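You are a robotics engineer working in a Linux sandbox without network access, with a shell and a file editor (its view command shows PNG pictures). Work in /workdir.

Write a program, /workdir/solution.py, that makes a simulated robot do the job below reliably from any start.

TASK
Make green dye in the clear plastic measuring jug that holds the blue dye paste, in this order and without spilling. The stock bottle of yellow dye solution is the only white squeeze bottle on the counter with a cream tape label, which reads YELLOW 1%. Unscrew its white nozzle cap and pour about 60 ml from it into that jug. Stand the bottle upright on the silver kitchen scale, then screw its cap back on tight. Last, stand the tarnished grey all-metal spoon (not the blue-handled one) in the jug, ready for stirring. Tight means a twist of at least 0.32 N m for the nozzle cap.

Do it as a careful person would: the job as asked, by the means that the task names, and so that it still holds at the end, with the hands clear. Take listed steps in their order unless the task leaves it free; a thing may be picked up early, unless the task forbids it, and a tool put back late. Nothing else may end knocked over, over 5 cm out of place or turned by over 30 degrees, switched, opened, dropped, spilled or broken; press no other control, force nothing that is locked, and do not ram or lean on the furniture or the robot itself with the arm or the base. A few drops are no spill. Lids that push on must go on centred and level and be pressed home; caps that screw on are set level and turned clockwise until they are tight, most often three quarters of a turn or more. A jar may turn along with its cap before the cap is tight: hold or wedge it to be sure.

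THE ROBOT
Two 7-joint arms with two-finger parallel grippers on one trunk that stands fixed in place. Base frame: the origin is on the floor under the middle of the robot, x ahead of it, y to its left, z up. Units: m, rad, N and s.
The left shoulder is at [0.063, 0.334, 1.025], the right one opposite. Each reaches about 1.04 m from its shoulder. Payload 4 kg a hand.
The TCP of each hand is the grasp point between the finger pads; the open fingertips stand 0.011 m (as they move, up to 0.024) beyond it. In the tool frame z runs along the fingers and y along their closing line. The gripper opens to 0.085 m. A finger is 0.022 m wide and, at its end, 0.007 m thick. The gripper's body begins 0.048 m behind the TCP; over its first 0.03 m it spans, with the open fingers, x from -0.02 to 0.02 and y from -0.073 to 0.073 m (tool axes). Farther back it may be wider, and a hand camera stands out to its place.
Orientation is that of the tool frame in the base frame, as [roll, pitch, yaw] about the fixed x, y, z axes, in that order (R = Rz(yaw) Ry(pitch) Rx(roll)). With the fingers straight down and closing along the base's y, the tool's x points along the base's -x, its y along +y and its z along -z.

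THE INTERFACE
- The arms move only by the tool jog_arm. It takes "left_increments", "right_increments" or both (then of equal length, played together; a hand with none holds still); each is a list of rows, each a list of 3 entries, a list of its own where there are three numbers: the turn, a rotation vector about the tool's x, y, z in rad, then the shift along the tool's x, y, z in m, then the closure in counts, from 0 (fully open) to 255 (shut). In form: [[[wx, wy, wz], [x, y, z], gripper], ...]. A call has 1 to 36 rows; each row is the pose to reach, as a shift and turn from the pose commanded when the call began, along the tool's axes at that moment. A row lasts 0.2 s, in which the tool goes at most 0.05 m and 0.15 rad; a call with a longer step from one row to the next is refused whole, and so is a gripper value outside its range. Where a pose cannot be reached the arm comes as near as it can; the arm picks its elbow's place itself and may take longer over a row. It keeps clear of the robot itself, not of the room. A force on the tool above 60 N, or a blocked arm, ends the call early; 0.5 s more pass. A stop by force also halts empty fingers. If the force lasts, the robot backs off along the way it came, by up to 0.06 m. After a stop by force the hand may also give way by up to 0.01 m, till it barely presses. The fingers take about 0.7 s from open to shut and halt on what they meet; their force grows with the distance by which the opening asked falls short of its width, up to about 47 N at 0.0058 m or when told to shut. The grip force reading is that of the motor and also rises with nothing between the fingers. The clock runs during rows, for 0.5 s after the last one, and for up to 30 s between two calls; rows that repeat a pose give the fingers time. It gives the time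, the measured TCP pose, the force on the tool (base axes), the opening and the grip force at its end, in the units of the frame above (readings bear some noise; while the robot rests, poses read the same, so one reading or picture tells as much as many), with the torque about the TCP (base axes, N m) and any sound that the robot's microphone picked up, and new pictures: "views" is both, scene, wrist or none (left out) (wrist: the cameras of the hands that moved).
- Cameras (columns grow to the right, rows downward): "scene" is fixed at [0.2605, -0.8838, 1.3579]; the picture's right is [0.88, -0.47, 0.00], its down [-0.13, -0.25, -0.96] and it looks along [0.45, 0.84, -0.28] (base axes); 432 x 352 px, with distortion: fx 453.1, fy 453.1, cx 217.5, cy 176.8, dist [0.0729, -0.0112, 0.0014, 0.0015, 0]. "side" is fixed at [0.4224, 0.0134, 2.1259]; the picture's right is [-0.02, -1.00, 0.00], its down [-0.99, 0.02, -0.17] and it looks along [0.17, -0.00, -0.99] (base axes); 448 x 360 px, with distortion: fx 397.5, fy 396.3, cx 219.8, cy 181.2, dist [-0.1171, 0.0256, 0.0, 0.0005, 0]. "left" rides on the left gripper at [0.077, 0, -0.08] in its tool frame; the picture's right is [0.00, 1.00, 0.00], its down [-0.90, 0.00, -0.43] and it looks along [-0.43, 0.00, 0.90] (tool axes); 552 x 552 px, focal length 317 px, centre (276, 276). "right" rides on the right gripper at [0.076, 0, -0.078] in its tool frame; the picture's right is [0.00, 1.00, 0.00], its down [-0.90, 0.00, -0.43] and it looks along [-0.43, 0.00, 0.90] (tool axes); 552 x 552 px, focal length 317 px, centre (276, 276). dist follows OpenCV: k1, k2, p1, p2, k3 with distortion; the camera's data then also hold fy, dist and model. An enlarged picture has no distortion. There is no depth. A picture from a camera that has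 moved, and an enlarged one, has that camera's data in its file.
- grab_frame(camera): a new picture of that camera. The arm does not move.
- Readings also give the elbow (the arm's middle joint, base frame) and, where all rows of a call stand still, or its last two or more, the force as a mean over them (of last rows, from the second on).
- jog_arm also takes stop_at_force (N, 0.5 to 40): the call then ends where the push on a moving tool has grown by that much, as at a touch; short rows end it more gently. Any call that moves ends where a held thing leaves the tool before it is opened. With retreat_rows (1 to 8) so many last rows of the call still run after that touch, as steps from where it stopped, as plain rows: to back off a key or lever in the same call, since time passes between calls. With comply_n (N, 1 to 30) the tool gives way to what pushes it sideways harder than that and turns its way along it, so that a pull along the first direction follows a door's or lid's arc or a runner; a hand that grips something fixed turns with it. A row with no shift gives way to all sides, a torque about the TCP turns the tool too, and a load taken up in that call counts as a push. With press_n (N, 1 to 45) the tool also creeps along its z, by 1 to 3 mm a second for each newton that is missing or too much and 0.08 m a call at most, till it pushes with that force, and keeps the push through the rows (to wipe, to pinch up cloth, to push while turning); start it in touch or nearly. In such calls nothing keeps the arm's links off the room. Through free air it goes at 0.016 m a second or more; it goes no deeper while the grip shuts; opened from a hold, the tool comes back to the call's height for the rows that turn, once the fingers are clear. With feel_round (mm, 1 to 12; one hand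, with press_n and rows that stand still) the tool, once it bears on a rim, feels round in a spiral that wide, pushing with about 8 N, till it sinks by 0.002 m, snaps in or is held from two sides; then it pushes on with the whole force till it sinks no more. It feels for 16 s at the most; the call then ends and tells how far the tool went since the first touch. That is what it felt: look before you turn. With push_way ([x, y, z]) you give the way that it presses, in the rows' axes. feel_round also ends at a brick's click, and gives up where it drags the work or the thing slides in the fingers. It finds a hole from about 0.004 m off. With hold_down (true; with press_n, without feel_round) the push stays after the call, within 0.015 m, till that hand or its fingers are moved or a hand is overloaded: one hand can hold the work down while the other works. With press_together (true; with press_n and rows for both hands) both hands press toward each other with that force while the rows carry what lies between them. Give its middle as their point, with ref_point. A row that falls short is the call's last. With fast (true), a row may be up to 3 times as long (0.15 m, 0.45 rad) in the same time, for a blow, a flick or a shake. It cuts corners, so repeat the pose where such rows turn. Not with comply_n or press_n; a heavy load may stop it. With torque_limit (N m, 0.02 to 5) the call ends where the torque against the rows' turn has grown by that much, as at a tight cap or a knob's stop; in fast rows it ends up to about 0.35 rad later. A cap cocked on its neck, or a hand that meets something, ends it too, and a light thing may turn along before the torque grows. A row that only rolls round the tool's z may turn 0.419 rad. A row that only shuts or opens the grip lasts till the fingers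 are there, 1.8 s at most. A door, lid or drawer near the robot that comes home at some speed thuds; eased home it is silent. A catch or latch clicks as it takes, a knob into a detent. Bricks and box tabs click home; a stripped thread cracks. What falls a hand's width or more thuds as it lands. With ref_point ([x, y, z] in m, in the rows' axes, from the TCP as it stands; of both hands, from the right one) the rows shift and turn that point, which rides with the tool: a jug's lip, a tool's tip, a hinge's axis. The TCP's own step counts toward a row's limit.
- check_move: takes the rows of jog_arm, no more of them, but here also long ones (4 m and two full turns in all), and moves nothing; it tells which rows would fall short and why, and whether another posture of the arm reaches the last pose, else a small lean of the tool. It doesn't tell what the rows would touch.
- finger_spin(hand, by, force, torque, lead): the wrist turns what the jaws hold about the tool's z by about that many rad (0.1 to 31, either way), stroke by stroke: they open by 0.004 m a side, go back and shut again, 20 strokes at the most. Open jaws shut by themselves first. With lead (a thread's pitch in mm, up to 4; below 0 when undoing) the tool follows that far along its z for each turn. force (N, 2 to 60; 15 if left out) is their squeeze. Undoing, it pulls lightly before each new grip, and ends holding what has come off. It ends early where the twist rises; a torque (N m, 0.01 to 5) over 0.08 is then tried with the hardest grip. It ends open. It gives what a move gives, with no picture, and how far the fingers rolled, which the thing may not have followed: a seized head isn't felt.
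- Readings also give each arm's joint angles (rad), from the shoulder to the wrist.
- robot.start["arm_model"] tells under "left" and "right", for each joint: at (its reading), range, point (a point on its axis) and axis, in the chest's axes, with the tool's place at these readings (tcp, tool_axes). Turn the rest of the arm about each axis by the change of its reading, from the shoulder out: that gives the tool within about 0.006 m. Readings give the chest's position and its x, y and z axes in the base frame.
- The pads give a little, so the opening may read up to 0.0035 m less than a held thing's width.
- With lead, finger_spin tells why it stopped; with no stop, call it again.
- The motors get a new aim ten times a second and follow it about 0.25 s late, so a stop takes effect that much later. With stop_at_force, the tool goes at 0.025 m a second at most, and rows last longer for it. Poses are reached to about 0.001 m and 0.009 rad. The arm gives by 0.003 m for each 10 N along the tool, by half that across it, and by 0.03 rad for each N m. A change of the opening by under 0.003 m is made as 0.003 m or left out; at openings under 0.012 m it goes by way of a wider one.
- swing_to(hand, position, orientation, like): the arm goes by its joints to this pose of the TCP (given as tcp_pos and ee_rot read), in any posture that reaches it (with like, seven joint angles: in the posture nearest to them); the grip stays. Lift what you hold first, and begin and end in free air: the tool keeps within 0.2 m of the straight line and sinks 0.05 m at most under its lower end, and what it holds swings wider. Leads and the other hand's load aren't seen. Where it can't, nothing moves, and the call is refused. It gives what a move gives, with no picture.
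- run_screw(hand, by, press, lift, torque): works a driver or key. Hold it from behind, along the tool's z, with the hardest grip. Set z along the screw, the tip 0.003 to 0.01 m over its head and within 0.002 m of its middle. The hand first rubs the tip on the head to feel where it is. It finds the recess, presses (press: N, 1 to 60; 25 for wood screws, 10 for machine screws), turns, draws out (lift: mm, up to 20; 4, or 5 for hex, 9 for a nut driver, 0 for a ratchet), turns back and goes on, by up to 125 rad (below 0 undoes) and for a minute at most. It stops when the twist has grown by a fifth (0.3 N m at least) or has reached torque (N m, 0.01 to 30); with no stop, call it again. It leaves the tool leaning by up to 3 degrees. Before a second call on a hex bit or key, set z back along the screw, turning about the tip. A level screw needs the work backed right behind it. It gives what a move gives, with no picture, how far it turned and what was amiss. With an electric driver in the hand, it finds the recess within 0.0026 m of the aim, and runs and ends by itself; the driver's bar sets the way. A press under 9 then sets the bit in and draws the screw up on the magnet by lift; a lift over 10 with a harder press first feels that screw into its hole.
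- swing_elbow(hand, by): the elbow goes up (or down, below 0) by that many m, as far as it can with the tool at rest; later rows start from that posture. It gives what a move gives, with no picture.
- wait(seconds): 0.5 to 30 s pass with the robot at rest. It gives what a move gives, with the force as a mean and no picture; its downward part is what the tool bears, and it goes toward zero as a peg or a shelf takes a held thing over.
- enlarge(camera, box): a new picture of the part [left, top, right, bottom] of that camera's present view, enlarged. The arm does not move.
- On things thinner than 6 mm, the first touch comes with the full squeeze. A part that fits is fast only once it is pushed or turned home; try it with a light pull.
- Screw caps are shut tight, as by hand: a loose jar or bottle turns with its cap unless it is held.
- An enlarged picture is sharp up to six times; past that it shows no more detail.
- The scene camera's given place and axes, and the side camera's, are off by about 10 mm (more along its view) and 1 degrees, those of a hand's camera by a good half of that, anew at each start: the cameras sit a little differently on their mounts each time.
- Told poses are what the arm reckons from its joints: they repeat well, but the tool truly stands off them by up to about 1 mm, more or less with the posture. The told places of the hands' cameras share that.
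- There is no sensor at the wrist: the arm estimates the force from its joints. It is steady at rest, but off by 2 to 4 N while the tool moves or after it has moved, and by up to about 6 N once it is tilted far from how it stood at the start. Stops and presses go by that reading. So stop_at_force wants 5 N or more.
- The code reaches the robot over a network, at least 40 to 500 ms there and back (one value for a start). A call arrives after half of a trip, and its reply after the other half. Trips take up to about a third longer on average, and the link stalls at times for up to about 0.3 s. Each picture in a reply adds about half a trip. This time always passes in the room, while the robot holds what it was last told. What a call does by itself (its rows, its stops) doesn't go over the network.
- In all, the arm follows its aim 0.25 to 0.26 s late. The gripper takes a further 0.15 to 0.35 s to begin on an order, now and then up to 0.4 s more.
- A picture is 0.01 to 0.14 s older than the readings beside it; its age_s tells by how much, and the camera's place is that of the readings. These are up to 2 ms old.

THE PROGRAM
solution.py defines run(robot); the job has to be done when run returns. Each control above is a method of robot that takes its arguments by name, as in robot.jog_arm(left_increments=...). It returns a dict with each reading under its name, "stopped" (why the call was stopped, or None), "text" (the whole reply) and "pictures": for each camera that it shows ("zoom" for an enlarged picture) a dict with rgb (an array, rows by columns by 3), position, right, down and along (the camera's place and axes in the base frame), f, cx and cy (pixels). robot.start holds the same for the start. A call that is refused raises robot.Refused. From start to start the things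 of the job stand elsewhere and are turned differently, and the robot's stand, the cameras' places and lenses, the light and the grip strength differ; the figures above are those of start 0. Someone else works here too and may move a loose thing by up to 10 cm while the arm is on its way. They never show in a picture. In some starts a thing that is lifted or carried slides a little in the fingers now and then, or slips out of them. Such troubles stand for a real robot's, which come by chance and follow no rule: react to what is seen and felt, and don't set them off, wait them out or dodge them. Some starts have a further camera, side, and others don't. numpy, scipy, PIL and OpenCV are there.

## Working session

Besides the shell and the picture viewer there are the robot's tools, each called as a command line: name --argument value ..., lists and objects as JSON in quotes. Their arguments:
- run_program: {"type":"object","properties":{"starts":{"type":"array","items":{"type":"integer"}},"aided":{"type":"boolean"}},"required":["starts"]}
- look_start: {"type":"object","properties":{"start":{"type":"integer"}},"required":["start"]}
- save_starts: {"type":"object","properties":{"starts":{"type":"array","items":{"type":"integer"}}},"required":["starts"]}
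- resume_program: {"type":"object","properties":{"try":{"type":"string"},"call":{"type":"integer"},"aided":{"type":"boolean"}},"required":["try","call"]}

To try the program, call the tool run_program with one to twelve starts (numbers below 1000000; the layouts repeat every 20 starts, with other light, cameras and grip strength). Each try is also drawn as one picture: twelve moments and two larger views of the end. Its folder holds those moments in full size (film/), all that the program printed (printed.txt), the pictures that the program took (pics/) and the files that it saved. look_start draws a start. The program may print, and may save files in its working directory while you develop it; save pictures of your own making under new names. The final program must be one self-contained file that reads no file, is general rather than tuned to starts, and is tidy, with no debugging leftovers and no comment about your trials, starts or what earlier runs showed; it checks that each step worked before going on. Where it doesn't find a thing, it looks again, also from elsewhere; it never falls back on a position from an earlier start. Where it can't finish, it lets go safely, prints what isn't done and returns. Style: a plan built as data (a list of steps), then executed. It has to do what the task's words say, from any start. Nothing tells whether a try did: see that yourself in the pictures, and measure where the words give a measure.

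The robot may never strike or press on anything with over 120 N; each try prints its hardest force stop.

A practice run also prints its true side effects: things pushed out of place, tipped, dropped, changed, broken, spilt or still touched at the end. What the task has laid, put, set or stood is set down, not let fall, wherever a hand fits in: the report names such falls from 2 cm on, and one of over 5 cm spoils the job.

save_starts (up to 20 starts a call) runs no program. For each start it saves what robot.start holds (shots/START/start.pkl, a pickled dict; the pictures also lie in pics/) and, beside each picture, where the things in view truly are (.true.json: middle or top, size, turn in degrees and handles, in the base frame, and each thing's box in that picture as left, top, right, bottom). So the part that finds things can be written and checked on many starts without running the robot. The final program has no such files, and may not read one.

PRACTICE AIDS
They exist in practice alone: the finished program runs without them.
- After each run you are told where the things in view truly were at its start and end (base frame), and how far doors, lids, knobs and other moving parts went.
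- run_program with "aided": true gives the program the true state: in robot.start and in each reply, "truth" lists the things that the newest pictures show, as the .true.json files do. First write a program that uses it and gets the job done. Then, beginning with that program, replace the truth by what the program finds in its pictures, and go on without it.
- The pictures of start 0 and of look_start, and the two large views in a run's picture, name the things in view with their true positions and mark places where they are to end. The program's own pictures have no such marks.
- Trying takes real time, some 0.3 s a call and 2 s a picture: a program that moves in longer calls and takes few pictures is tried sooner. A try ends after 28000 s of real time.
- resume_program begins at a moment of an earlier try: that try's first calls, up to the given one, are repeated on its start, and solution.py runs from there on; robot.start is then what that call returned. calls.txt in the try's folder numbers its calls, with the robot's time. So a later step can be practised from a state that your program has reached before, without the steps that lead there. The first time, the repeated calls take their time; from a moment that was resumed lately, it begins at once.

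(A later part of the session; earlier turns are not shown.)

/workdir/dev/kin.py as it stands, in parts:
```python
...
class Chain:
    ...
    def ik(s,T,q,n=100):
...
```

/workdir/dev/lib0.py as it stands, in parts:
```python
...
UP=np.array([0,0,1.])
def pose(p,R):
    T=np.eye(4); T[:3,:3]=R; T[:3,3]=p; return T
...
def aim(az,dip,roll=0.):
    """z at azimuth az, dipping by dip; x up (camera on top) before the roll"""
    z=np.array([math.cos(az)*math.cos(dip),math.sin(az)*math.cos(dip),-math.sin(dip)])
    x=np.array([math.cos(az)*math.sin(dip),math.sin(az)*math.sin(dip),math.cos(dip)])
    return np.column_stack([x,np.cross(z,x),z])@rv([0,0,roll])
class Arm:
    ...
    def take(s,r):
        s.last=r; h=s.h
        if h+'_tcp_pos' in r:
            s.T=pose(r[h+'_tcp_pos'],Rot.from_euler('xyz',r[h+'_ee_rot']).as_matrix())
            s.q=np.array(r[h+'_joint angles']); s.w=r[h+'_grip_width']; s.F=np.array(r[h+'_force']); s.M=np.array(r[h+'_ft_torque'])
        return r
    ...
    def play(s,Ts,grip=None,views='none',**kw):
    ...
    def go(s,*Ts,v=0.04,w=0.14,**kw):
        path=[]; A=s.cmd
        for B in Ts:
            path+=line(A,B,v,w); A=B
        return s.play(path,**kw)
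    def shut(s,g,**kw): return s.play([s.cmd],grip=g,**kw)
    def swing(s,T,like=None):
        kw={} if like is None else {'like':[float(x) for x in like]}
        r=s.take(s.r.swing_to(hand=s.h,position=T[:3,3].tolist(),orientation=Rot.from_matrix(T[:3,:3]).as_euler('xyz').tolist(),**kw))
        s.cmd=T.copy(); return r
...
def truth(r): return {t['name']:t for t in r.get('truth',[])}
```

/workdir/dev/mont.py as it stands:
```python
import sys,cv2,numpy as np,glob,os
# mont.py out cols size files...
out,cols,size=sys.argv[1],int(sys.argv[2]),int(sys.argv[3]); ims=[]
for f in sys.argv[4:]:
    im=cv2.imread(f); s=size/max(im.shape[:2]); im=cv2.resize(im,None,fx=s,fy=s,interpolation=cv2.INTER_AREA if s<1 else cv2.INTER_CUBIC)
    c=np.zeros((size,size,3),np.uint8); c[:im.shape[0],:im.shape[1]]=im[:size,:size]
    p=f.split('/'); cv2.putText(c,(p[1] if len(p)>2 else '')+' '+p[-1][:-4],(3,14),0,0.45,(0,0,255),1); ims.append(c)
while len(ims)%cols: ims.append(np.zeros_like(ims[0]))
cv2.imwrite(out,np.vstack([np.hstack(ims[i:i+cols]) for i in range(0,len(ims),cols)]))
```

run_program --starts '[0]' --aided true

```text
start 0: the program ran to its end; ended at 62 s after 30 calls; force stops 0; side effects: stock yellow is still touched; stock yellow/cap is still touched; picture: runs/003_start0/film.png
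truly, at the start (base frame, m): dye stock bottle middle [0.744, -0.221, 0.981], turned -11.0 degrees; plastic measuring jug middle [0.665, -0.011, 0.956], turned -149.0 degrees; kitchen scale pan top [0.748, -0.35, 0.918], turned -90.0 degrees; tarnished spoon middle [0.665, 0.417, 0.904], turned -87.0 degrees; mixing jug top [0.65, -0.02, 0.904], turned -149.0 degrees; ringed tablespoon measure middle [0.698, 0.044, 0.905], turned 166.0 degrees; blue-handled spoon middle [0.662, 0.205, 0.906], turned 73.0 degrees
truly, at the end (base frame, m): dye stock bottle middle [0.746, -0.222, 1.009], turned -10.0 degrees; plastic measuring jug middle [0.665, -0.011, 0.956], turned -149.0 degrees; kitchen scale pan top [0.748, -0.35, 0.918], turned -90.0 degrees; tarnished spoon middle [0.665, 0.417, 0.904], turned -87.0 degrees; mixing jug top [0.65, -0.02, 0.904], turned -149.0 degrees; nozzle cap middle [0.745, -0.22, 1.098], turned 170.0 degrees; kitchen scale middle [0.73, -0.35, 0.909], turned -90.0 degrees; narrow powder spatula middle [0.841, -0.12, 0.904], turned -87.0 degrees; paper towel middle [0.857, -0.14, 0.9], its own corners [[0.769, -0.056, 0.9], [0.796, -0.245, 0.9], [0.945, -0.223, 0.9], [0.918, -0.035, 0.9]], 100% lying open; wide powder spatula middle [0.868, -0.126, 0.904], turned -85.0 degrees; kitchen scale tare button middle [0.644, -0.405, 0.919], slid to -0.0 (shut 0.0, open 0.002); nozzle cap middle [0.94, -0.325, 0.917], turned -90.0 degrees; half-teaspoon measure middle [0.811, -0.013, 0.902], turned 40.0 degrees; spoon ring middle [0.753, 0.042, 0.912], turned to -0.0 degrees (shut -40.0, open 40.0); ringed tablespoon measure middle [0.698, 0.044, 0.905], turned 166.0 degrees; eighth-teaspoon measure middle [0.803, 0.06, 0.903], turned to -0.0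 degrees (shut -70.0, open 70.0)
truly, parts that move: kitchen scale tare button slides from 0 (shut) to 2 (open) mm: -0 at the start, -0 to -0 on the way, -0 at the end; spoon ring turns from -40 (shut) to 40 (open) degrees: -0 at the start, -0 to -0 on the way, -0 at the end; eighth-teaspoon measure turns from -70 (shut) to 70 (open) degrees: -0 at the start, -0 to -0 on the way, -0 at the end
] M[-0.6  -0.39 -0.02] w0.0504 f45.4 | R F[-1.6  0.7  0.7] M[-0.1   0.01 -0.23] w0.0384 f47.0  []
      [([0.745, -0.221, 0.985], -11.0, 0), ([0.745, -0.221, 1.073], 95.0, 0)]
turn1.1      t=52.1 L F[ 0.5  1.4 -2.2] M[-0.46 -0.16  0.03] w0.0504 f45.1 | R F[-0.4  0.5 -0.5] M[-0.2   0.09 -0.38] w0.0384 f46.5  []
      [([0.745, -0.221, 0.985], -10.0, 1), ([0.745, -0.22, 1.074], 110.0, 1)]
turn1.2      t=53.7 L F[ 1.3  1.3 -2.4] M[-0.59 -0.1  -0.03] w0.0504 f45.5 | R F[ 1.  -1.3  0.4] M[-0.2   0.34 -0.37] w0.0384 f46.3  []
      [([0.745, -0.22, 0.985], -10.0, 1), ([0.745, -0.22, 1.074], 125.0, 0)]
turn1.3      t=55.0 L F[ 0.5  1.3 -2.7] M[-0.72 -0.36 -0.02] w0.0504 f45.0 | R F[ 0.2 -2.3  0.2] M[ 0.    0.21 -0.05] w0.0384 f46.7  []
      [([0.745, -0.22, 0.985], -10.0, 0), ([0.745, -0.22, 1.074], 139.0, 0)]
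turn1.4      t=56.4 L F[ 2.   2.1 -3.6] M[-0.53 -0.65 -0.12] w0.0504 f45.7 | R F[-0.9 -1.6  0.5] M[-0.22  0.23 -0.4 ] w0.0384 f46.5  []
      [([0.745, -0.22, 0.985], -10.0, 1), ([0.745, -0.22, 1.074], 155.0, 1)]
turn1.5      t=57.7 L F[ 1.3  2.6 -3.1] M[-0.58 -0.41 -0.16] w0.0504 f45.6 | R F[-2.4 -1.4 -1.9] M[-0.14 -0.14 -0.12] w0.0384 f46.9  []
      [([0.745, -0.221, 0.985], -10.0, 1), ([0.744, -0.22, 1.074], 169.0, 1)]
pull         t=60.2 L F[0.1 1.9 3.3] M[-0.68 -0.27 -0.13] w0.0504 f45.2 | R F[-1.5 -1.2 -8.3] M[-0.36 -0.45 -0.3 ] w0.0384 f46.5  []
      [([0.745, -0.221, 0.993], -10.0, 1), ([0.744, -0.22, 1.082], 169.0, 1)]
[-0.0009 -0.0014  0.0086]
up           t=61.2 L F[-0.9  2.4 15. ] M[-0.47 -0.06 -0.24] w0.0504 f45.3 | R F[  1.3  -2.3 -17.8] M[-0.35 -0.18 -0.11] w0.0379 f46.6  []
      [([0.746, -0.222, 1.007], -10.0, 1), ([0.745, -0.22, 1.096], 170.0, 1)]
clock: 61.2
left_tcp_pos: [0.7428, -0.221, 1.0083]
left_ee_rot: [0.912, -1.548, 2.058]
left_force: [-0.9, 2.4, 15.0]
left_ft_torque: [-0.47, -0.06, -0.24]
left_grip_width: 0.0504
left_finger_force: 45.3
left_joint angles: [0.867, 1.141, -0.115, 1.115, -0.904, -1.03, 0.716]
left_elbow: [0.3109, 0.0419, 1.201]
right_tcp_pos: [0.7401, -0.2274, 1.0978]
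right_ee_rot: [3.138, -0.518, 0.948]
right_force: [1.3, -2.3, -17.8]
right_ft_torque: [-0.35, -0.18, -0.11]
right_grip_width: 0.0379
right_finger_force: 46.6
right_joint angles: [-0.265, 0.792, -0.681, 0.757, 0.113, 1.323, 0.782]
right_elbow: [0.3452, -0.414, 1.323]
right joints allow a turn about the tool's z of: [4.014, -2.443]
chest position: [0.0001, -0.0001, 1.0248]
chest axes: [[1.0, 0.0, -0.0001], [0.0, 1.0, 0.0001], [0.0001, -0.0001, 1.0]]
```

```bash
cd /workdir; cut -c1-170 runs/003_start0/printed.txt | head -62; ls runs/003_start0/pics/*.png | xargs -n1 basename | tr '\n' ' '
```

```text
swingR       t=7.7 L F[-0.5  1.6  0.6] M[-0.36 -0.38 -0.23] w0.0853 f0.2 | R F[ 0.8 -0.3 -1.6] M[ 0.13 -0.21 -0.22] w0.0853 f0.0  []
      [([0.744, -0.221, 0.981], -11.0, 0), ([0.744, -0.221, 1.068], -11.0, 0)]
[ 1.2856 -0.0018  0.1432  2.2212 -1.5072 -0.888   1.009 ] 7.545156486646652e-07
swingL       t=16.6 L F[-1.1 -2.2 -0.2] M[-0.13 -0.42  0.23] w0.0853 f0.0 | R F[ 0.2  0.2 -1. ] M[ 0.19 -0.12 -0.07] w0.0853 f0.0  []
      [([0.744, -0.221, 0.981], -11.0, 0), ([0.744, -0.221, 1.068], -11.0, 0)]
pre          t=19.2 L F[ 0.  -0.7  0.6] M[-0.48 -0.17 -0.11] w0.0853 f0.1 | R F[ 0.5 -0.6 -1.5] M[ 0.1  -0.07  0.05] w0.0853 f0.0  []
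      [([0.744, -0.221, 0.981], -11.0, 0), ([0.744, -0.221, 1.068], -11.0, 0)]
[ 0.991  1.044 -0.141  1.496 -0.932 -1.281  0.557]
in           t=21.3 L F[ 0.4 -0.7  0.5] M[-0.42 -0.37 -0.2 ] w0.0853 f0.1 | R F[ 0.4 -0.6 -1.6] M[ 0.25 -0.17 -0.13] w0.0853 f0.1  []
      [([0.744, -0.221, 0.981], -11.0, 0), ([0.744, -0.221, 1.068], -11.0, 0)]
shut         t=23.5 L F[ 0.6 -0.4  0.8] M[-0.31 -0.29 -0.33] w0.0504 f44.8 | R F[ 0.4 -0.6 -1.6] M[ 0.25 -0.16 -0.15] w0.0853 f0.0  []
      [([0.744, -0.221, 0.981], -11.0, 0), ([0.744, -0.221, 1.068], -11.0, 0)]
[ 0.869  1.173 -0.113  1.122 -0.894 -1.035  0.703] [[-0.0002  0.0001  0.      0.0002]
 [ 0.0001 -0.      0.0001  0.0001]
 [-0.      0.0001  0.0002  0.0004]
 [ 0.      0.      0.      0.    ]]
over         t=27.0 L F[ 0.3 -0.3  1. ] M[-0.54 -0.3  -0.39] w0.0504 f45.7 | R F[ 0.6 -0.8 -0.6] M[ 0.22  0.17 -0.11] w0.0584 f0.0  []
      [([0.744, -0.221, 0.981], -11.0, 0), ([0.744, -0.221, 1.068], -11.0, 0)]
[ 0.349  0.723  0.003  0.691  0.431  1.428 -0.972]
down         t=29.6 L F[ 0.1 -0.4  0.7] M[-0.53 -0.32 -0.36] w0.0504 f45.3 | R F[ 0.4  1.  -0.4] M[-0.1  -0.04  0.04] w0.0584 f0.0  []
      [([0.744, -0.221, 0.981], -11.0, 0), ([0.744, -0.221, 1.068], -11.0, 0)]
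[ 0.356  0.714  0.012  0.862  0.44   1.281 -1.04 ]
shut         t=31.8 L F[0.5 1.  0.6] M[-0.59 -0.2  -0.4 ] w0.0504 f45.3 | R F[ 0.1 -0.4 -0.1] M[-0.15 -0.01 -0.08] w0.0372 f46.7  []
      [([0.744, -0.221, 0.981], -11.0, 0), ([0.744, -0.221, 1.068], -11.0, 0)]
turn0.0      t=33.1 L F[ 0.2  0.1 -0.3] M[-0.54 -0.46  0.28] w0.0504 f45.8 | R F[-0.3  0.2  0. ] M[-0.01 -0.05 -0.51] w0.0372 f47.1  []
      [([0.744, -0.221, 0.981], -10.0, 0), ([0.744, -0.22, 1.068], 4.0, 0)]
turn0.1      t=34.5 L F[0.1 0.6 0.5] M[-0.87 -0.18 -0.2 ] w0.0504 f44.9 | R F[ 0.2 -1.8  0.3] M[0.07 0.21 0.  ] w0.0372 f46.5  []
      [([0.744, -0.221, 0.981], -11.0, 0), ([0.744, -0.22, 1.068], 19.0, 0)]
turn0.2      t=35.9 L F[-0.3  1.1  1. ] M[-0.63 -0.28 -0.05] w0.0504 f45.9 | R F[-1.5  1.  -0.7] M[-0.38 -0.11 -0.33] w0.0372 f46.9  []
      [([0.744, -0.221, 0.981], -11.0, 0), ([0.744, -0.221, 1.069], 34.0, 0)]
turn0.3      t=37.4 L F[-0.3  1.9  1.7] M[-0.69 -0.18 -0.17] w0.0504 f45.1 | R F[ 1.6 -1.2 -1.3] M[-0.13  0.29 -0.08] w0.0372 f47.0  []
      [([0.744, -0.221, 0.981], -11.0, 0), ([0.744, -0.221, 1.069], 50.0, 0)]
turn0.4      t=38.8 L F[-0.3  1.   2. ] M[-0.43 -0.2  -0.03] w0.0504 f45.6 | R F[ 0.3 -0.1 -1.2] M[-0.23  0.   -0.04] w0.0372 f46.4  []
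      [([0.744, -0.221, 0.981], -11.0, 0), ([0.744, -0.221, 1.069], 64.0, 0)]
turn0.5      t=40.1 L F[-0.7  0.7  0.9] M[-0.77  0.05  0.17] w0.0504 f45.7 | R F[-0.5 -1.9 -0.1] M[-0.03 -0.06 -0.05] w0.0372 f46.9  []
      [([0.744, -0.221, 0.981], -11.0, 0), ([0.745, -0.22, 1.069], 79.0, 0)]
STOP right stopped in row 6 (right hand): the force on the tool changed by as much as was asked; the commanded pose now lies on the row's line, as far along as the tool g
pull         t=42.5 L F[-0.5  1.8  1.8] M[-0.52 -0.3  -0.07] w0.0504 f45.0 | R F[-0.4 -2.9 -4.9] M[ 0.11 -0.17  0.05] w0.0372 f47.1 stopped in row 6 (right hand): the for
      [([0.744, -0.221, 0.985], -11.0, 0), ([0.745, -0.221, 1.074], 79.0, 0)]
[ 0.0003 -0.0005  0.005 ]
open         t=44.8 L F[ 0.3 -0.3 -2.3] M[-0.65 -0.42 -0.21] w0.0504 f45.4 | R F[ 0.9 -0.7 -1.5] M[ 0.36 -0.15  0.04] w0.0517 f0.1  []
      [([0.744, -0.221, 0.985], -11.0, 0), ([0.744, -0.221, 1.073], 79.0, 0)]
back         t=47.9 L F[-0.7 -0.2 -2.2] M[-0.62 -0.4  -0.32] w0.0504 f45.2 | R F[-0.2  1.   0.3] M[-0.09  0.09 -0.13] w0.0517 f0.0  []
      [([0.744, -0.221, 0.985], -11.0, 0), ([0.744, -0.221, 1.073], 79.0, 0)]
shut         t=49.4 L F[-0.4  0.1 -2.6] M[-0.63 -0.3  -0.1 ] w0.0504 f46.1 | R F[-0.2  1.1  0.4] M[-0.26 -0.05 -0.14] w0.0384 f47.0  []
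      [([0.745, -0.221, 0.985], -11.0, 0), ([0.745, -0.22, 1.073], 80.0, 0)]
turn1.0      t=50.8 L F[ 0.4 -0.2 -3.7] M[-0.6  -0.39 -0.02] w0.0504 f45.4 | R F[-1.6  0.7  0.7] M[-0.1   0.01 -0.23] w0.0384 f47.0  []
      [([0.745, -0.221, 0.985], -11.0, 0), ([0.745, -0.221, 1.073], 95.0, 0)]
turn1.1      t=52.1 L F[ 0.5  1.4 -2.2] M[-0.46 -0.16  0.03] w0.0504 f45.1 | R F[-0.4  0.5 -0.5] M[-0.2   0.09 -0.38] w0.0384 f46.5  []
      [([0.745, -0.221, 0.985], -10.0, 1), ([0.745, -0.22, 1.074], 110.0, 1)]
turn1.2      t=53.7 L F[ 1.3  1.3 -2.4] M[-0.59 -0.1  -0.03] w0.0504 f45.5 | R F[ 1.  -1.3  0.4] M[-0.2   0.34 -0.37] w0.0384 f46.3  []
      [([0.745, -0.22, 0.985], -10.0, 1), ([0.745, -0.22, 1.074], 125.0, 0)]
turn1.3      t=55.0 L F[ 0.5  1.3 -2.7] M[-0.72 -0.36 -0.02] w0.0504 f45.0 | R F[ 0.2 -2.3  0.2] M[ 0.    0.21 -0.05] w0.0384 f46.7  []
      [([0.745, -0.22, 0.985], -10.0, 0), ([0.745, -0.22, 1.074], 139.0, 0)]
turn1.4      t=56.4 L F[ 2.   2.1 -3.6] M[-0.53 -0.65 -0.12] w0.0504 f45.7 | R F[-0.9 -1.6  0.5] M[-0.22  0.23 -0.4 ] w0.0384 f46.5  []
      [([0.745, -0.22, 0.985], -10.0, 1), ([0.745, -0.22, 1.074], 155.0, 1)]
turn1.5      t=57.7 L F[ 1.3  2.6 -3.1] M[-0.58 -0.41 -0.16] w0.0504 f45.6 | R F[-2.4 -1.4 -1.9] M[-0.14 -0.14 -0.12] w0.0384 f46.9  []
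      [([0.745, -0.221, 0.985], -10.0, 1), ([0.744, -0.22, 1.074], 169.0, 1)]
pull         t=60.2 L F[0.1 1.9 3.3] M[-0.68 -0.27 -0.13] w0.0504 f45.2 | R F[-1.5 -1.2 -8.3] M[-0.36 -0.45 -0.3 ] w0.0384 f46.5  []
      [([0.745, -0.221, 0.993], -10.0, 1), ([0.744, -0.22, 1.082], 169.0, 1)]
[-0.0009 -0.0014  0.0086]
up           t=61.2 L F[-0.9  2.4 15. ] M[-0.47 -0.06 -0.24] w0.0504 f45.3 | R F[  1.3  -2.3 -17.8] M[-0.35 -0.18 -0.11] w0.0379 f46.6  []
000_left.png 000_right.png 000_scene.png 000_side.png 005_left.png 007_left.png 009_right.png 010_right.png 010_scene.png 018_right.png 019_left.png 033_right.png 034_left.png 037_right.png 037_scene.png 038_left.png 
```

```bash
cd /workdir; P=runs/003_start0/pics; python3 dev/mont.py m.png 3 480 $P/005_left.png $P/007_left.png $P/009_right.png $P/010_right.png $P/010_scene.png $P/019_left.png; grep -m1 STOP runs/003_start0/printed.txt; cat runs/003_start0/calls.txt | tr '\n' ';'
```

```text
STOP right stopped in row 6 (right hand): the force on the tool changed by as much as was asked; the commanded pose now lies on the row's line, as far along as the tool got
1 7.7 s swing_to;2 16.6 s swing_to;3 19.2 s jog_arm;4 21.3 s jog_arm;5 23.5 s jog_arm;6 27.0 s jog_arm;7 29.6 s jog_arm;8 31.8 s jog_arm;9 33.1 s jog_arm;10 34.5 s jog_arm;11 35.9 s jog_arm;12 37.4 s jog_arm;13 38.8 s jog_arm;14 40.1 s jog_arm;15 40.5 s grab_frame;16 42.5 s jog_arm;17 43.5 s jog_arm;18 44.8 s jog_arm;19 47.9 s jog_arm;20 49.4 s jog_arm;21 50.8 s jog_arm;22 52.1 s jog_arm;23 53.7 s jog_arm;24 55.0 s jog_arm;25 56.4 s jog_arm;26 57.7 s jog_arm;27 58.0 s grab_frame;28 60.2 s jog_arm;29 61.2 s jog_arm;30 61.7 s grab_frame;
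```

View /workdir/m.png

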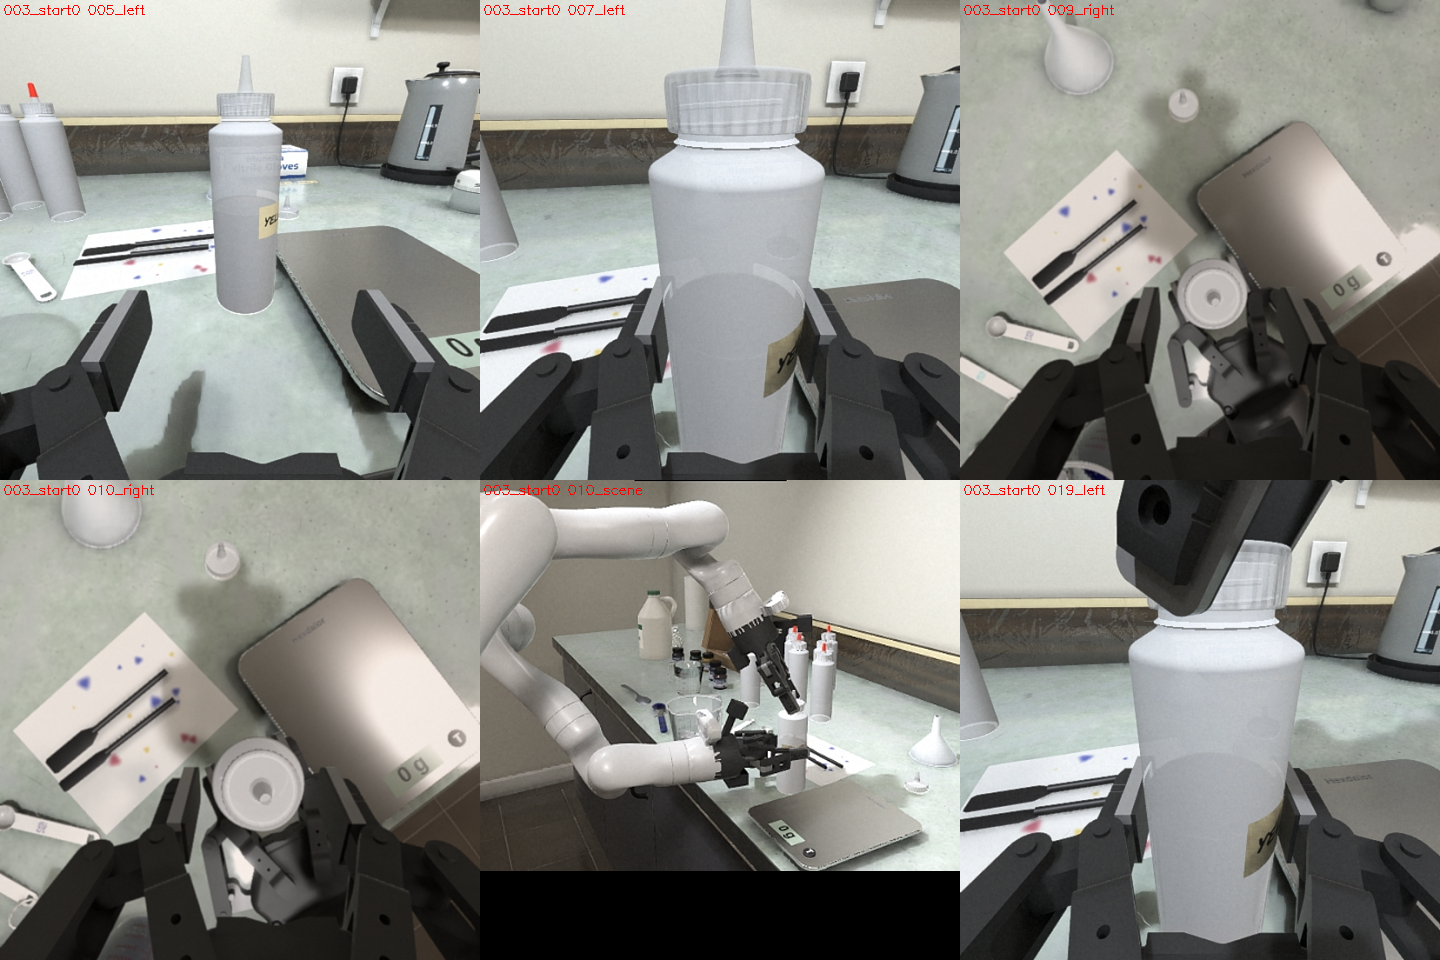

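```bash
cd /workdir; cat > dev/exp.py <<'EOF'
from kin import *
np.set_printoptions(precision=4,suppress=True,linewidth=170)
d=math.radians
class X:
    def __init__(s,robot):
        s.r=robot; s.L=Arm(robot,'left'); s.R=Arm(robot,'right')
        st0=pickle.load(open('/workdir/shots/0/start.pkl','rb'))
        s.KL=Chain(st0,'left'); s.KR=Chain(st0,'right')
    def st(s,n,r,tr=True):
        L,R=s.L,s.R; L.take(r);R.take(r)
        c=[t for t in r.get('truth',[]) if t['name'] in('nozzle cap','dye stock bottle') and t['foot_top_z'][1]>1]
        print(f"{n:8s} {r['clock']} LF{L.F} Mz{L.M[2]} z{L.T[2,3]} w{L.w}| RF{R.F} Mz{R.M[2]} Mt{R.M@R.T[:3,2]:.2f} z{R.T[2,3]} w{R.w}",(r['stopped'] or '')[:60], [k+':'+str(r[k]) for k in r if 'sound' in k or 'hear' in k] or '',*([(t['centre'],t['yaw'],t['tilt']) for t in c] if tr else []))
EOF
cat > solution.py <<'EOF'
import sys; sys.path.insert(0,'/workdir/dev')
from exp import *
def run(robot):
    x=X(robot); L,R,KL,KR,st=x.L,x.R,x.KL,x.KR,x.st
    tr=truth(robot.start)
    b=np.array(tr['dye stock bottle']['centre']); j=np.array(tr['mixing jug']['top'])
    b[2]=0.9
    T=pose([0.45,-0.40,1.25],aim(d(0),d(60))); q,e=KR.ik(T,[0,0.2,0,1.5,0,1,0]); R.swing(T,q)
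    az=d(-10); A=aim(az,0)
    T=pose([0.45,0.05,1.15],aim(az,d(20))); q,e=KL.ik(T,[0.8,0.3,0,2,0,-0.6,0]); L.swing(T,q)
    g=b+UP*0.085-A[:,2]*0.003
    r=L.go(pose(g-A[:,2]*0.12,A),views='wrist')
    tr=truth(r); b=np.array(tr['dye stock bottle']['centre']); b[2]=0.9; g=b+UP*0.085-A[:,2]*0.003
    L.go(pose(g,A),v=0.02)
    st('shut',L.shut(255,views='wrist'))
    dip=d(60)
    def cap(a,h): 
        B=aim(a,dip); return pose(b+UP*h-B[:,2]*0.0123,B)
    a0=math.atan2(b[1]+0.33,b[0]-0.06); s=d(45)
    R.go(cap(a0-s,0.21),grip=80)
    R.go(cap(a0-s,0.164),v=0.01)
    h=0.164
    for k in range(8):
        st('shut',R.shut(255))
        st('turn',R.play([cap(a0-s+2*s*i/14,h+0.003*(2*s*i/14)/6.28) for i in range(1,15)]))
        h+=0.003*2*s/6.28
        z0=L.T[2,3]
        st('pull',R.play([cap(a0+s,h+0.002*i) for i in range(1,4)]))
        c=[t['centre'][2] for t in R.last['truth'] if t['name'] in('nozzle cap','dye stock bottle') and t['foot_top_z'][1]>1]
        if abs(c[0]-c[1])>0.093: break
        st('unpull',R.go(cap(a0+s,h)))
        R.shut(100)
        R.play([cap(a0+s-2*s*i/12,h) for i in range(1,13)])
    st('up',R.go(cap(a0+s,0.20),v=0.005,views='both')); robot.grab_frame(camera='left')
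    st('wait',robot.wait(seconds=1)); print(R.last['text'])
EOF
```

```text
(no output)
```

run_program --starts '[0]' --aided true

```text
start 0: the program ran to its end; ended at 90 s after 37 calls; force stops 0; side effects: stock yellow is still touched; stock yellow/cap is still touched; picture: runs/004_start0/film.png
truly, at the start (base frame, m): dye stock bottle middle [0.744, -0.221, 0.981], turned -11.0 degrees; plastic measuring jug middle [0.665, -0.011, 0.956], turned -149.0 degrees; kitchen scale pan top [0.748, -0.35, 0.918], turned -90.0 degrees; tarnished spoon middle [0.665, 0.417, 0.904], turned -87.0 degrees; mixing jug top [0.65, -0.02, 0.904], turned -149.0 degrees; ringed tablespoon measure middle [0.698, 0.044, 0.905], turned 166.0 degrees; blue-handled spoon middle [0.662, 0.205, 0.906], turned 73.0 degrees
truly, at the end (base frame, m): dye stock bottle middle [0.744, -0.222, 0.981], turned -11.0 degrees; plastic measuring jug middle [0.665, -0.011, 0.956], turned -149.0 degrees; kitchen scale pan top [0.748, -0.35, 0.918], turned -90.0 degrees; tarnished spoon middle [0.665, 0.417, 0.904], turned -87.0 degrees; mixing jug top [0.65, -0.02, 0.904], turned -149.0 degrees; nozzle cap middle [0.744, -0.22, 1.105], turned 81.0 degrees; kitchen scale middle [0.73, -0.35, 0.909], turned -90.0 degrees; narrow powder spatula middle [0.841, -0.12, 0.904], turned -87.0 degrees; paper towel middle [0.857, -0.14, 0.9], its own corners [[0.769, -0.056, 0.9], [0.796, -0.245, 0.9], [0.945, -0.223, 0.9], [0.918, -0.035, 0.9]], 100% lying open; wide powder spatula middle [0.868, -0.126, 0.904], turned -85.0 degrees; kitchen scale tare button middle [0.644, -0.405, 0.919], slid to -0.0 (shut 0.0, open 0.002); nozzle cap middle [0.94, -0.325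, 0.917], turned -90.0 degrees; half-teaspoon measure middle [0.811, -0.013, 0.902], turned 40.0 degrees; spoon ring middle [0.753, 0.042, 0.912], turned to -0.0 degrees (shut -40.0, open 40.0); ringed tablespoon measure middle [0.698, 0.044, 0.905], turned 166.0 degrees; eighth-teaspoon measure middle [0.803, 0.06, 0.903], turned to -0.0 degrees (shut -70.0, open 70.0)
truly, parts that move: kitchen scale tare button slides from 0 (shut) to 2 (open) mm: -0 at the start, -0 to -0 on the way, -0 at the end; spoon ring turns from -40 (shut) to 40 (open) degrees: -0 at the start, -0 to -0 on the way, -0 at the end; eighth-teaspoon measure turns from -70 (shut) to 70 (open) degrees: -0 at the start, -0 to -0 on the way, -0 at the end
 Mz-0.06 Mt0.02 z1.0772 w0.0372   ([0.744, -0.221, 0.981], -11.0, 0) ([0.744, -0.22, 1.071], -100.0, 0)
shut     67.7 LF[ 0.6  0.9 -0.5] Mz-0.14 z0.9843 w0.0504| RF[0.  0.8 2.8] Mz-0.2 Mt0.07 z1.0777 w0.0384   ([0.744, -0.221, 0.981], -11.0, 0) ([0.744, -0.221, 1.071], -100.0, 0)
turn     71.2 LF[-1.3  3.  -0.4] Mz-0.05 z0.9845 w0.0504| RF[-1.8 -1.3  2.6] Mz-0.28 Mt0.11 z1.0787 w0.0384   ([0.744, -0.221, 0.981], -11.0, 0) ([0.744, -0.221, 1.072], -10.0, 0)
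pull     72.6 LF[-0.6  1.9  2.7] Mz-0.07 z0.9865 w0.0504| RF[-1.3 -1.4 -3.5] Mz-0.29 Mt0.07 z1.0806 w0.0384   ([0.744, -0.221, 0.983], -11.0, 0) ([0.744, -0.22, 1.074], -10.0, 1)
unpull   73.5 LF[0.  0.6 1.2] Mz0.0 z0.9845 w0.0504| RF[-1.8 -1.2  0.4] Mz-0.15 Mt0.06 z1.0785 w0.0384   ([0.744, -0.221, 0.981], -11.0, 0) ([0.745, -0.22, 1.072], -10.0, 0)
shut     79.7 LF[ 1.1  0.3 -0.6] Mz-0.11 z0.9846 w0.0504| RF[ 1.4 -1.9 -1.8] Mz-0.28 Mt0.19 z1.0777 w0.0372   ([0.744, -0.221, 0.981], -11.0, 0) ([0.744, -0.221, 1.072], -10.0, 0)
turn     83.2 LF[-0.3  2.5  0.2] Mz-0.18 z0.9846 w0.0504| RF[ 1.1 -3.3 -1.9] Mz0.15 Mt-0.01 z1.0793 w0.0372   ([0.744, -0.221, 0.981], -11.0, 0) ([0.745, -0.22, 1.074], 81.0, 0)
pull     85.2 LF[-1.3 -0.3  0.7] Mz-0.21 z0.9846 w0.0504| RF[ 2.7  0.1 -0.4] Mz0.05 Mt0.02 z1.084 w0.0372   ([0.744, -0.222, 0.981], -11.0, 0) ([0.745, -0.221, 1.079], 81.0, 0)
up       87.9 LF[-1.1  0.1  0.8] Mz-0.23 z0.9846 w0.0504| RF[ 0.4  0.7 -1.1] Mz-0.18 Mt0.18 z1.1108 w0.0372   ([0.744, -0.222, 0.981], -11.0, 0) ([0.744, -0.22, 1.105], 81.0, 0)
wait     90.2 LF[-1.1  0.2  0.8] Mz-0.24 z0.9846 w0.0504| RF[ 0.5  0.7 -1.2] Mz-0.17 Mt0.16 z1.1108 w0.0372   ([0.744, -0.222, 0.981], -11.0, 0) ([0.744, -0.22, 1.105], 81.0, 0)
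clock: 90.2
left_tcp_pos: [0.7406, -0.2207, 0.9846]
left_ee_rot: [-0.286, -1.571, -3.03]
left_force: [-1.1, 0.2, 0.8]
left_mean force: [-1.14, 0.06, 0.61]
left_ft_torque: [-0.57, -0.09, -0.24]
left_grip_width: 0.0504
left_finger_force: 45.6
left_joint angles: [0.869, 1.171, -0.115, 1.122, -0.892, -1.038, 0.705]
left_elbow: [0.3138, 0.0381, 1.189]
right_tcp_pos: [0.7405, -0.2264, 1.1108]
right_ee_rot: [-3.136, -0.525, 0.941]
right_force: [0.5, 0.7, -1.2]
right_mean force: [0.44, 0.69, -1.12]
right_ft_torque: [-0.03, 0.06, -0.17]
right_grip_width: 0.0372
right_finger_force: 47.0
right_joint angles: [-0.253, 0.796, -0.672, 0.707, 0.098, 1.365, 0.78]
right_elbow: [0.3461, -0.4111, 1.3219]
chest position: [-0.0, -0.0, 1.0248]
chest axes: [[1.0, 0.0, 0.0], [0.0, 1.0, 0.0], [0.0, 0.0, 1.0]]
```

```bash
cd /workdir; cut -c1-220 runs/004_start0/printed.txt | head -40; ls runs/004_start0/pics/*.png | xargs -n1 basename | tr '\n' ' '
```

```text
shut     24.6 LF[-0.8 -0.6  0.9] Mz-0.24 z0.9844 w0.0504| RF[ 0.1 -0.1 -1.5] Mz-0.23 Mt0.26 z1.2502 w0.0853   ([0.744, -0.221, 0.981], -11.0, 0) ([0.744, -0.221, 1.068], -11.0, 0)
shut     31.3 LF[-0.7  0.1  0.6] Mz-0.12 z0.9844 w0.0504| RF[ 0.7  0.4 -1.2] Mz-0.23 Mt0.06 z1.0748 w0.0372   ([0.744, -0.221, 0.981], -11.0, 0) ([0.744, -0.221, 1.068], -11.0, 0)
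turn     34.8 LF[-0.1  0.8  0.6] Mz-0.09 z0.9846 w0.0504| RF[-0.6 -2.8 -2.2] Mz-0.03 Mt0.05 z1.0762 w0.0372   ([0.744, -0.221, 0.981], -11.0, 0) ([0.745, -0.221, 1.069], 79.0, 0)
pull     36.1 LF[0.7 1.5 3.4] Mz-0.01 z0.9873 w0.0504| RF[-0.1 -2.3 -7.1] Mz-0.27 Mt0.12 z1.0788 w0.0372   ([0.744, -0.221, 0.983], -11.0, 0) ([0.745, -0.22, 1.072], 79.0, 0)
unpull   37.1 LF[0.8 1.1 0.7] Mz-0.2 z0.9846 w0.0504| RF[-0.6 -2.5 -2.6] Mz0.11 Mt-0.19 z1.076 w0.0372   ([0.745, -0.221, 0.981], -11.0, 0) ([0.745, -0.221, 1.069], 79.0, 0)
shut     43.2 LF[-0.3  0.3  0.5] Mz-0.08 z0.9845 w0.0504| RF[-0.2  1.2  1.6] Mz-0.16 Mt0.01 z1.0756 w0.0384   ([0.744, -0.221, 0.981], -11.0, 0) ([0.744, -0.221, 1.069], 79.0, 0)
turn     46.8 LF[-0.7  1.4  0.8] Mz0.01 z0.9846 w0.0504| RF[-0.1 -2.6  0.8] Mz-0.03 Mt0.00 z1.0764 w0.0384   ([0.744, -0.221, 0.981], -11.0, 0) ([0.744, -0.221, 1.07], 169.0, 0)
pull     48.2 LF[0.2 2.5 3. ] Mz-0.12 z0.9874 w0.0504| RF[ 0.1 -2.2 -3.4] Mz-0.02 Mt-0.10 z1.0795 w0.0384   ([0.744, -0.221, 0.984], -11.0, 0) ([0.744, -0.221, 1.073], 169.0, 0)
unpull   49.1 LF[-0.4  2.7  1.4] Mz-0.09 z0.9845 w0.0504| RF[ 1.7 -2.1 -0.6] Mz-0.03 Mt-0.04 z1.0764 w0.0384   ([0.744, -0.221, 0.981], -11.0, 0) ([0.744, -0.22, 1.07], 169.0, 0)
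shut     55.7 LF[ 0.2  1.6 -0.1] Mz-0.07 z0.9846 w0.0504| RF[0.3 0.1 0.2] Mz-0.15 Mt0.06 z1.0766 w0.0372   ([0.744, -0.221, 0.981], -11.0, 0) ([0.745, -0.221, 1.07], 170.0, 0)
turn     59.2 LF[ 0.6  2.7 -0.6] Mz-0.13 z0.9846 w0.0504| RF[-1.3 -1.8 -0.5] Mz0.07 Mt-0.13 z1.0774 w0.0372   ([0.744, -0.221, 0.981], -11.0, 0) ([0.745, -0.22, 1.071], -100.0, 0)
pull     60.5 LF[0.5 3.1 0.8] Mz-0.07 z0.9871 w0.0504| RF[ 0.3 -1.4 -5.7] Mz-0.11 Mt-0.05 z1.0799 w0.0372   ([0.744, -0.221, 0.983], -11.0, 0) ([0.744, -0.22, 1.074], -100.0, 0)
unpull   61.4 LF[-0.4  3.2 -0.6] Mz-0.18 z0.9847 w0.0504| RF[ 0.6 -1.7 -1.8] Mz-0.06 Mt0.02 z1.0772 w0.0372   ([0.744, -0.221, 0.981], -11.0, 0) ([0.744, -0.22, 1.071], -100.0, 0)
shut     67.7 LF[ 0.6  0.9 -0.5] Mz-0.14 z0.9843 w0.0504| RF[0.  0.8 2.8] Mz-0.2 Mt0.07 z1.0777 w0.0384   ([0.744, -0.221, 0.981], -11.0, 0) ([0.744, -0.221, 1.071], -100.0, 0)
turn     71.2 LF[-1.3  3.  -0.4] Mz-0.05 z0.9845 w0.0504| RF[-1.8 -1.3  2.6] Mz-0.28 Mt0.11 z1.0787 w0.0384   ([0.744, -0.221, 0.981], -11.0, 0) ([0.744, -0.221, 1.072], -10.0, 0)
pull     72.6 LF[-0.6  1.9  2.7] Mz-0.07 z0.9865 w0.0504| RF[-1.3 -1.4 -3.5] Mz-0.29 Mt0.07 z1.0806 w0.0384   ([0.744, -0.221, 0.983], -11.0, 0) ([0.744, -0.22, 1.074], -10.0, 1)
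unpull   73.5 LF[0.  0.6 1.2] Mz0.0 z0.9845 w0.0504| RF[-1.8 -1.2  0.4] Mz-0.15 Mt0.06 z1.0785 w0.0384   ([0.744, -0.221, 0.981], -11.0, 0) ([0.745, -0.22, 1.072], -10.0, 0)
shut     79.7 LF[ 1.1  0.3 -0.6] Mz-0.11 z0.9846 w0.0504| RF[ 1.4 -1.9 -1.8] Mz-0.28 Mt0.19 z1.0777 w0.0372   ([0.744, -0.221, 0.981], -11.0, 0) ([0.744, -0.221, 1.072], -10.0, 0)
turn     83.2 LF[-0.3  2.5  0.2] Mz-0.18 z0.9846 w0.0504| RF[ 1.1 -3.3 -1.9] Mz0.15 Mt-0.01 z1.0793 w0.0372   ([0.744, -0.221, 0.981], -11.0, 0) ([0.745, -0.22, 1.074], 81.0, 0)
pull     85.2 LF[-1.3 -0.3  0.7] Mz-0.21 z0.9846 w0.0504| RF[ 2.7  0.1 -0.4] Mz0.05 Mt0.02 z1.084 w0.0372   ([0.744, -0.222, 0.981], -11.0, 0) ([0.745, -0.221, 1.079], 81.0, 0)
up       87.9 LF[-1.1  0.1  0.8] Mz-0.23 z0.9846 w0.0504| RF[ 0.4  0.7 -1.1] Mz-0.18 Mt0.18 z1.1108 w0.0372   ([0.744, -0.222, 0.981], -11.0, 0) ([0.744, -0.22, 1.105], 81.0, 0)
wait     90.2 LF[-1.1  0.2  0.8] Mz-0.24 z0.9846 w0.0504| RF[ 0.5  0.7 -1.2] Mz-0.17 Mt0.16 z1.1108 w0.0372   ([0.744, -0.222, 0.981], -11.0, 0) ([0.744, -0.22, 1.105], 81.0, 0)
clock: 90.2
left_tcp_pos: [0.7406, -0.2207, 0.9846]
left_ee_rot: [-0.286, -1.571, -3.03]
left_force: [-1.1, 0.2, 0.8]
left_mean force: [-1.14, 0.06, 0.61]
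left_ft_torque: [-0.57, -0.09, -0.24]
left_grip_width: 0.0504
left_finger_force: 45.6
left_joint angles: [0.869, 1.171, -0.115, 1.122, -0.892, -1.038, 0.705]
left_elbow: [0.3138, 0.0381, 1.189]
right_tcp_pos: [0.7405, -0.2264, 1.1108]
right_ee_rot: [-3.136, -0.525, 0.941]
right_force: [0.5, 0.7, -1.2]
right_mean force: [0.44, 0.69, -1.12]
right_ft_torque: [-0.03, 0.06, -0.17]
right_grip_width: 0.0372
right_finger_force: 47.0
right_joint angles: [-0.253, 0.796, -0.672, 0.707, 0.098, 1.365, 0.78]
000_left.png 000_right.png 000_scene.png 000_side.png 005_left.png 008_left.png 048_right.png 048_scene.png 049_left.png 
```

```bash
cd /workdir
cat > solution.py <<'EOF'
import sys; sys.path.insert(0,'/workdir/dev')
from exp import *
def proj(c,p):
    v=np.asarray(p)-c['position']; z=v@c['along']; return np.array([c['cx']+c['f']*(v@c['right'])/z,c['cy']+c['f']*(v@c['down'])/z])
def run(robot):
    x=X(robot); L,R,KL,KR,st=x.L,x.R,x.KL,x.KR,x.st
    L.grip=R.grip=255
    j=np.array([0.65,-0.02,0.9])
    R.go(pose([0.62,-0.33,1.16],aim(d(30),d(60))))
    A=L.cmd[:3,:3]
    L.go(pose(L.cmd[:3,3]+UP*0.15,A),pose(j+[0,0.115,0.235],aim(0,0)),pose(j+[0,0.115,0.13],aim(0,0)),v=0.025)
    st('carried',L.last); print(L.q)
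    a=d(65); B=aim(a,d(15)); u=np.array([math.cos(a),math.sin(a),0])
    camp=j-u*0.24+UP*0.15
    T=pose(camp-B@[0.077,0,-0.08],B)
    st('view',R.go(pose(T[:3,3]+UP*0.08,B),T,views='both')); print(R.q,T[:3,3])
    c=R.last['pictures']['right']; p=proj(c,j+UP*0.05); box=[int(p[0]-100),int(p[1]-120),int(p[0]+100),int(p[1]+80)]
    robot.enlarge(camera='right',box=box)
    lip=np.array([0.0765,0.016,0.003])
    def P(th):
        A=aim(0,0,d(th))
        off=np.interp(th,[0,30,60,72],[0.099,0.06,0.02,0.012]); h=np.interp(th,[0,30,60,72,90],[0.2065,0.19,0.16,0.145,0.135])
        return pose(j+[0,off,h]-A@lip,A)
    st('tilt',L.play([P(t) for t in range(5,66,5)],views='both')); print(L.q)
    for th in range(68,86,2):
        st(f'th{th}',L.play([P(th-1),P(th)]))
        robot.enlarge(camera='right',box=box)
        st('w',robot.wait(seconds=2),False); print(L.last['left_mean force'],math.degrees(math.acos(L.T[2,0])))
        robot.enlarge(camera='right',box=box)
    print(L.last['truth'])
    st('back',L.play([P(t) for t in range(80,-1,-5)],views='both'))
    robot.grab_frame(camera='right')
EOF
```

```text
(no output)
```

resume_program --try "004_start0" --call 37 --aided true

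```text
start 0: the program ran to its end; ended at 152 s after 43 calls; force stops 0; side effects: stock yellow is still touched; stock yellow/cap is still touched; picture: runs/005_start0/film.png
truly, at the start (base frame, m): dye stock bottle middle [0.744, -0.221, 0.981], turned -11.0 degrees; plastic measuring jug middle [0.665, -0.011, 0.956], turned -149.0 degrees; kitchen scale pan top [0.748, -0.35, 0.918], turned -90.0 degrees; tarnished spoon middle [0.665, 0.417, 0.904], turned -87.0 degrees; mixing jug top [0.65, -0.02, 0.904], turned -149.0 degrees; ringed tablespoon measure middle [0.698, 0.044, 0.905], turned 166.0 degrees; blue-handled spoon middle [0.662, 0.205, 0.906], turned 73.0 degrees
truly, at the end (base frame, m): dye stock bottle middle [0.651, 0.095, 1.027], turned -1.0 degrees; plastic measuring jug middle [0.665, -0.011, 0.956], turned -149.0 degrees; kitchen scale pan top [0.748, -0.35, 0.918], turned -90.0 degrees; tarnished spoon middle [0.665, 0.417, 0.904], turned -87.0 degrees; mixing jug top [0.65, -0.02, 0.904], turned -149.0 degrees; nozzle cap middle [0.577, -0.177, 0.955], turned 100.0 degrees; ringed tablespoon measure middle [0.698, 0.044, 0.905], turned 166.0 degrees; teaspoon measure middle [0.732, 0.065, 0.902], turned 97.0 degrees; blue-handled spoon middle [0.662, 0.205, 0.906], turned 73.0 degrees; spoon ring middle [0.753, 0.042, 0.912], turned to -0.0 degrees (shut -40.0, open 40.0); eighth-teaspoon measure middle [0.803, 0.06, 0.903], turned to -0.0 degrees (shut -70.0, open 70.0); kitchen scale middle [0.73, -0.35, 0.909], turned -90.0 degrees; kitchen scale tare button middle [0.644, -0.405, 0.919], slid to -0.0 (shut 0.0, open 0.002); half-teaspoon measure middle [0.811, -0.013, 0.902], turned 40.0 degrees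; squeeze bottle middle [0.901, 0.181, 0.981], turned -70.0 degrees; narrow powder spatula middle [0.841, -0.12, 0.904], turned -87.0 degrees
truly, parts that move: kitchen scale tare button slides from 0 (shut) to 2 (open) mm: -0 at the start, -0 to -0 on the way, -0 at the end; spoon ring turns from -40 (shut) to 40 (open) degrees: -0 at the start, -0 to -0 on the way, -0 at the end; eighth-teaspoon measure turns from -70 (shut) to 70 (open) degrees: -0 at the start, -0 to -0 on the way, -0 at the end
e', 'centre': [0.651, 0.073, 1.045], 'size': [0.051, 0.051, 0.162], 'yaw': 0.0, 'tilt': 84, 'foot_top_z': [1.011, 1.08]}, {'name': 'plastic measuring jug', 'centre': [0.665, -0.011, 0.956], 'size': [0.146, 0.111, 0.112], 'yaw': -149.0, 'tilt': 0, 'foot_top_z': [0.9, 1.012]}, {'name': 'kitchen scale pan', 'top': [0.748, -0.35, 0.918], 'size': [0.146, 0.14], 'yaw': -90.0}, {'name': 'tarnished spoon', 'centre': [0.665, 0.417, 0.904], 'size': [0.188, 0.039, 0.009], 'yaw': -87.0, 'tilt': 0, 'foot_top_z': [0.9, 0.909]}, {'name': 'mixing jug', 'top': [0.65, -0.02, 0.904], 'size': [0.056, 0.056], 'yaw': -149.0}, {'name': 'nozzle cap', 'centre': [0.577, -0.177, 0.955], 'size': [0.038, 0.038, 0.034], 'yaw': 100.0, 'tilt': 45, 'foot_top_z': [0.925, 0.986]}, {'name': 'ringed tablespoon measure', 'centre': [0.698, 0.044, 0.905], 'size': [0.118, 0.041, 0.016], 'yaw': 166.0, 'tilt': 6, 'foot_top_z': [0.89, 0.92]}, {'name': 'teaspoon measure', 'centre': [0.732, 0.065, 0.902], 'size': [0.114, 0.032, 0.011], 'yaw': 97.0, 'tilt': 6, 'foot_top_z': [0.891, 0.914]}, {'name': 'spoon ring', 'centre': [0.753, 0.042, 0.912], 'moves': 'turns', 'axis': [-0.5, 0.87, 0.02], 'pivot': [0.747, 0.032, 0.908], 'now': -0.0, 'shut_open': [-40.0, 40.0]}, {'name': 'blue-handled spoon', 'centre': [0.662, 0.205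, 0.906], 'size': [0.19, 0.036, 0.011], 'yaw': 73.0, 'tilt': 0, 'foot_top_z': [0.9, 0.911]}, {'name': 'eighth-teaspoon measure', 'centre': [0.803, 0.06, 0.903], 'moves': 'turns', 'axis': [0.01, -0.02, 1.0], 'pivot': [0.762, 0.041, 0.903], 'now': -0.0, 'shut_open': [-70.0, 70.0]}, {'name': 'kitchen scale', 'centre': [0.73, -0.35, 0.909], 'size': [0.17, 0.22, 0.018], 'yaw': -90.0, 'tilt': 0, 'foot_top_z': [0.9, 0.918]}, {'name': 'kitchen scale tare button', 'centre': [0.644, -0.405, 0.919], 'handles': [[0.644, -0.405, 0.921]], 'moves': 'slides', 'axis': [0.0, 0.0, -1.0], 'now': -0.0, 'shut_open': [0.0, 0.002]}, {'name': 'half-teaspoon measure', 'centre': [0.811, -0.013, 0.902], 'size': [0.111, 0.025, 0.009], 'yaw': 40.0, 'tilt': 4, 'foot_top_z': [0.894, 0.91]}, {'name': 'narrow powder spatula', 'centre': [0.841, -0.12, 0.904], 'size': [0.15, 0.014, 0.007], 'yaw': -87.0, 'tilt': 0, 'foot_top_z': [0.9, 0.908]}, {'name': 'squeeze bottle', 'centre': [0.901, 0.181, 0.981], 'size': [0.051, 0.051, 0.162], 'yaw': -70.0, 'tilt': 0, 'foot_top_z': [0.9, 1.061]}]
back     150.9 LF[-0.3 -2.3 -2.4] Mz-0.16 z1.0309 w0.0504| RF[ 1.7 -0.2  1.2] Mz0.08 Mt0.00 z0.9544 w0.0372   ([0.651, 0.094, 1.027], -1.0, 0)
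```

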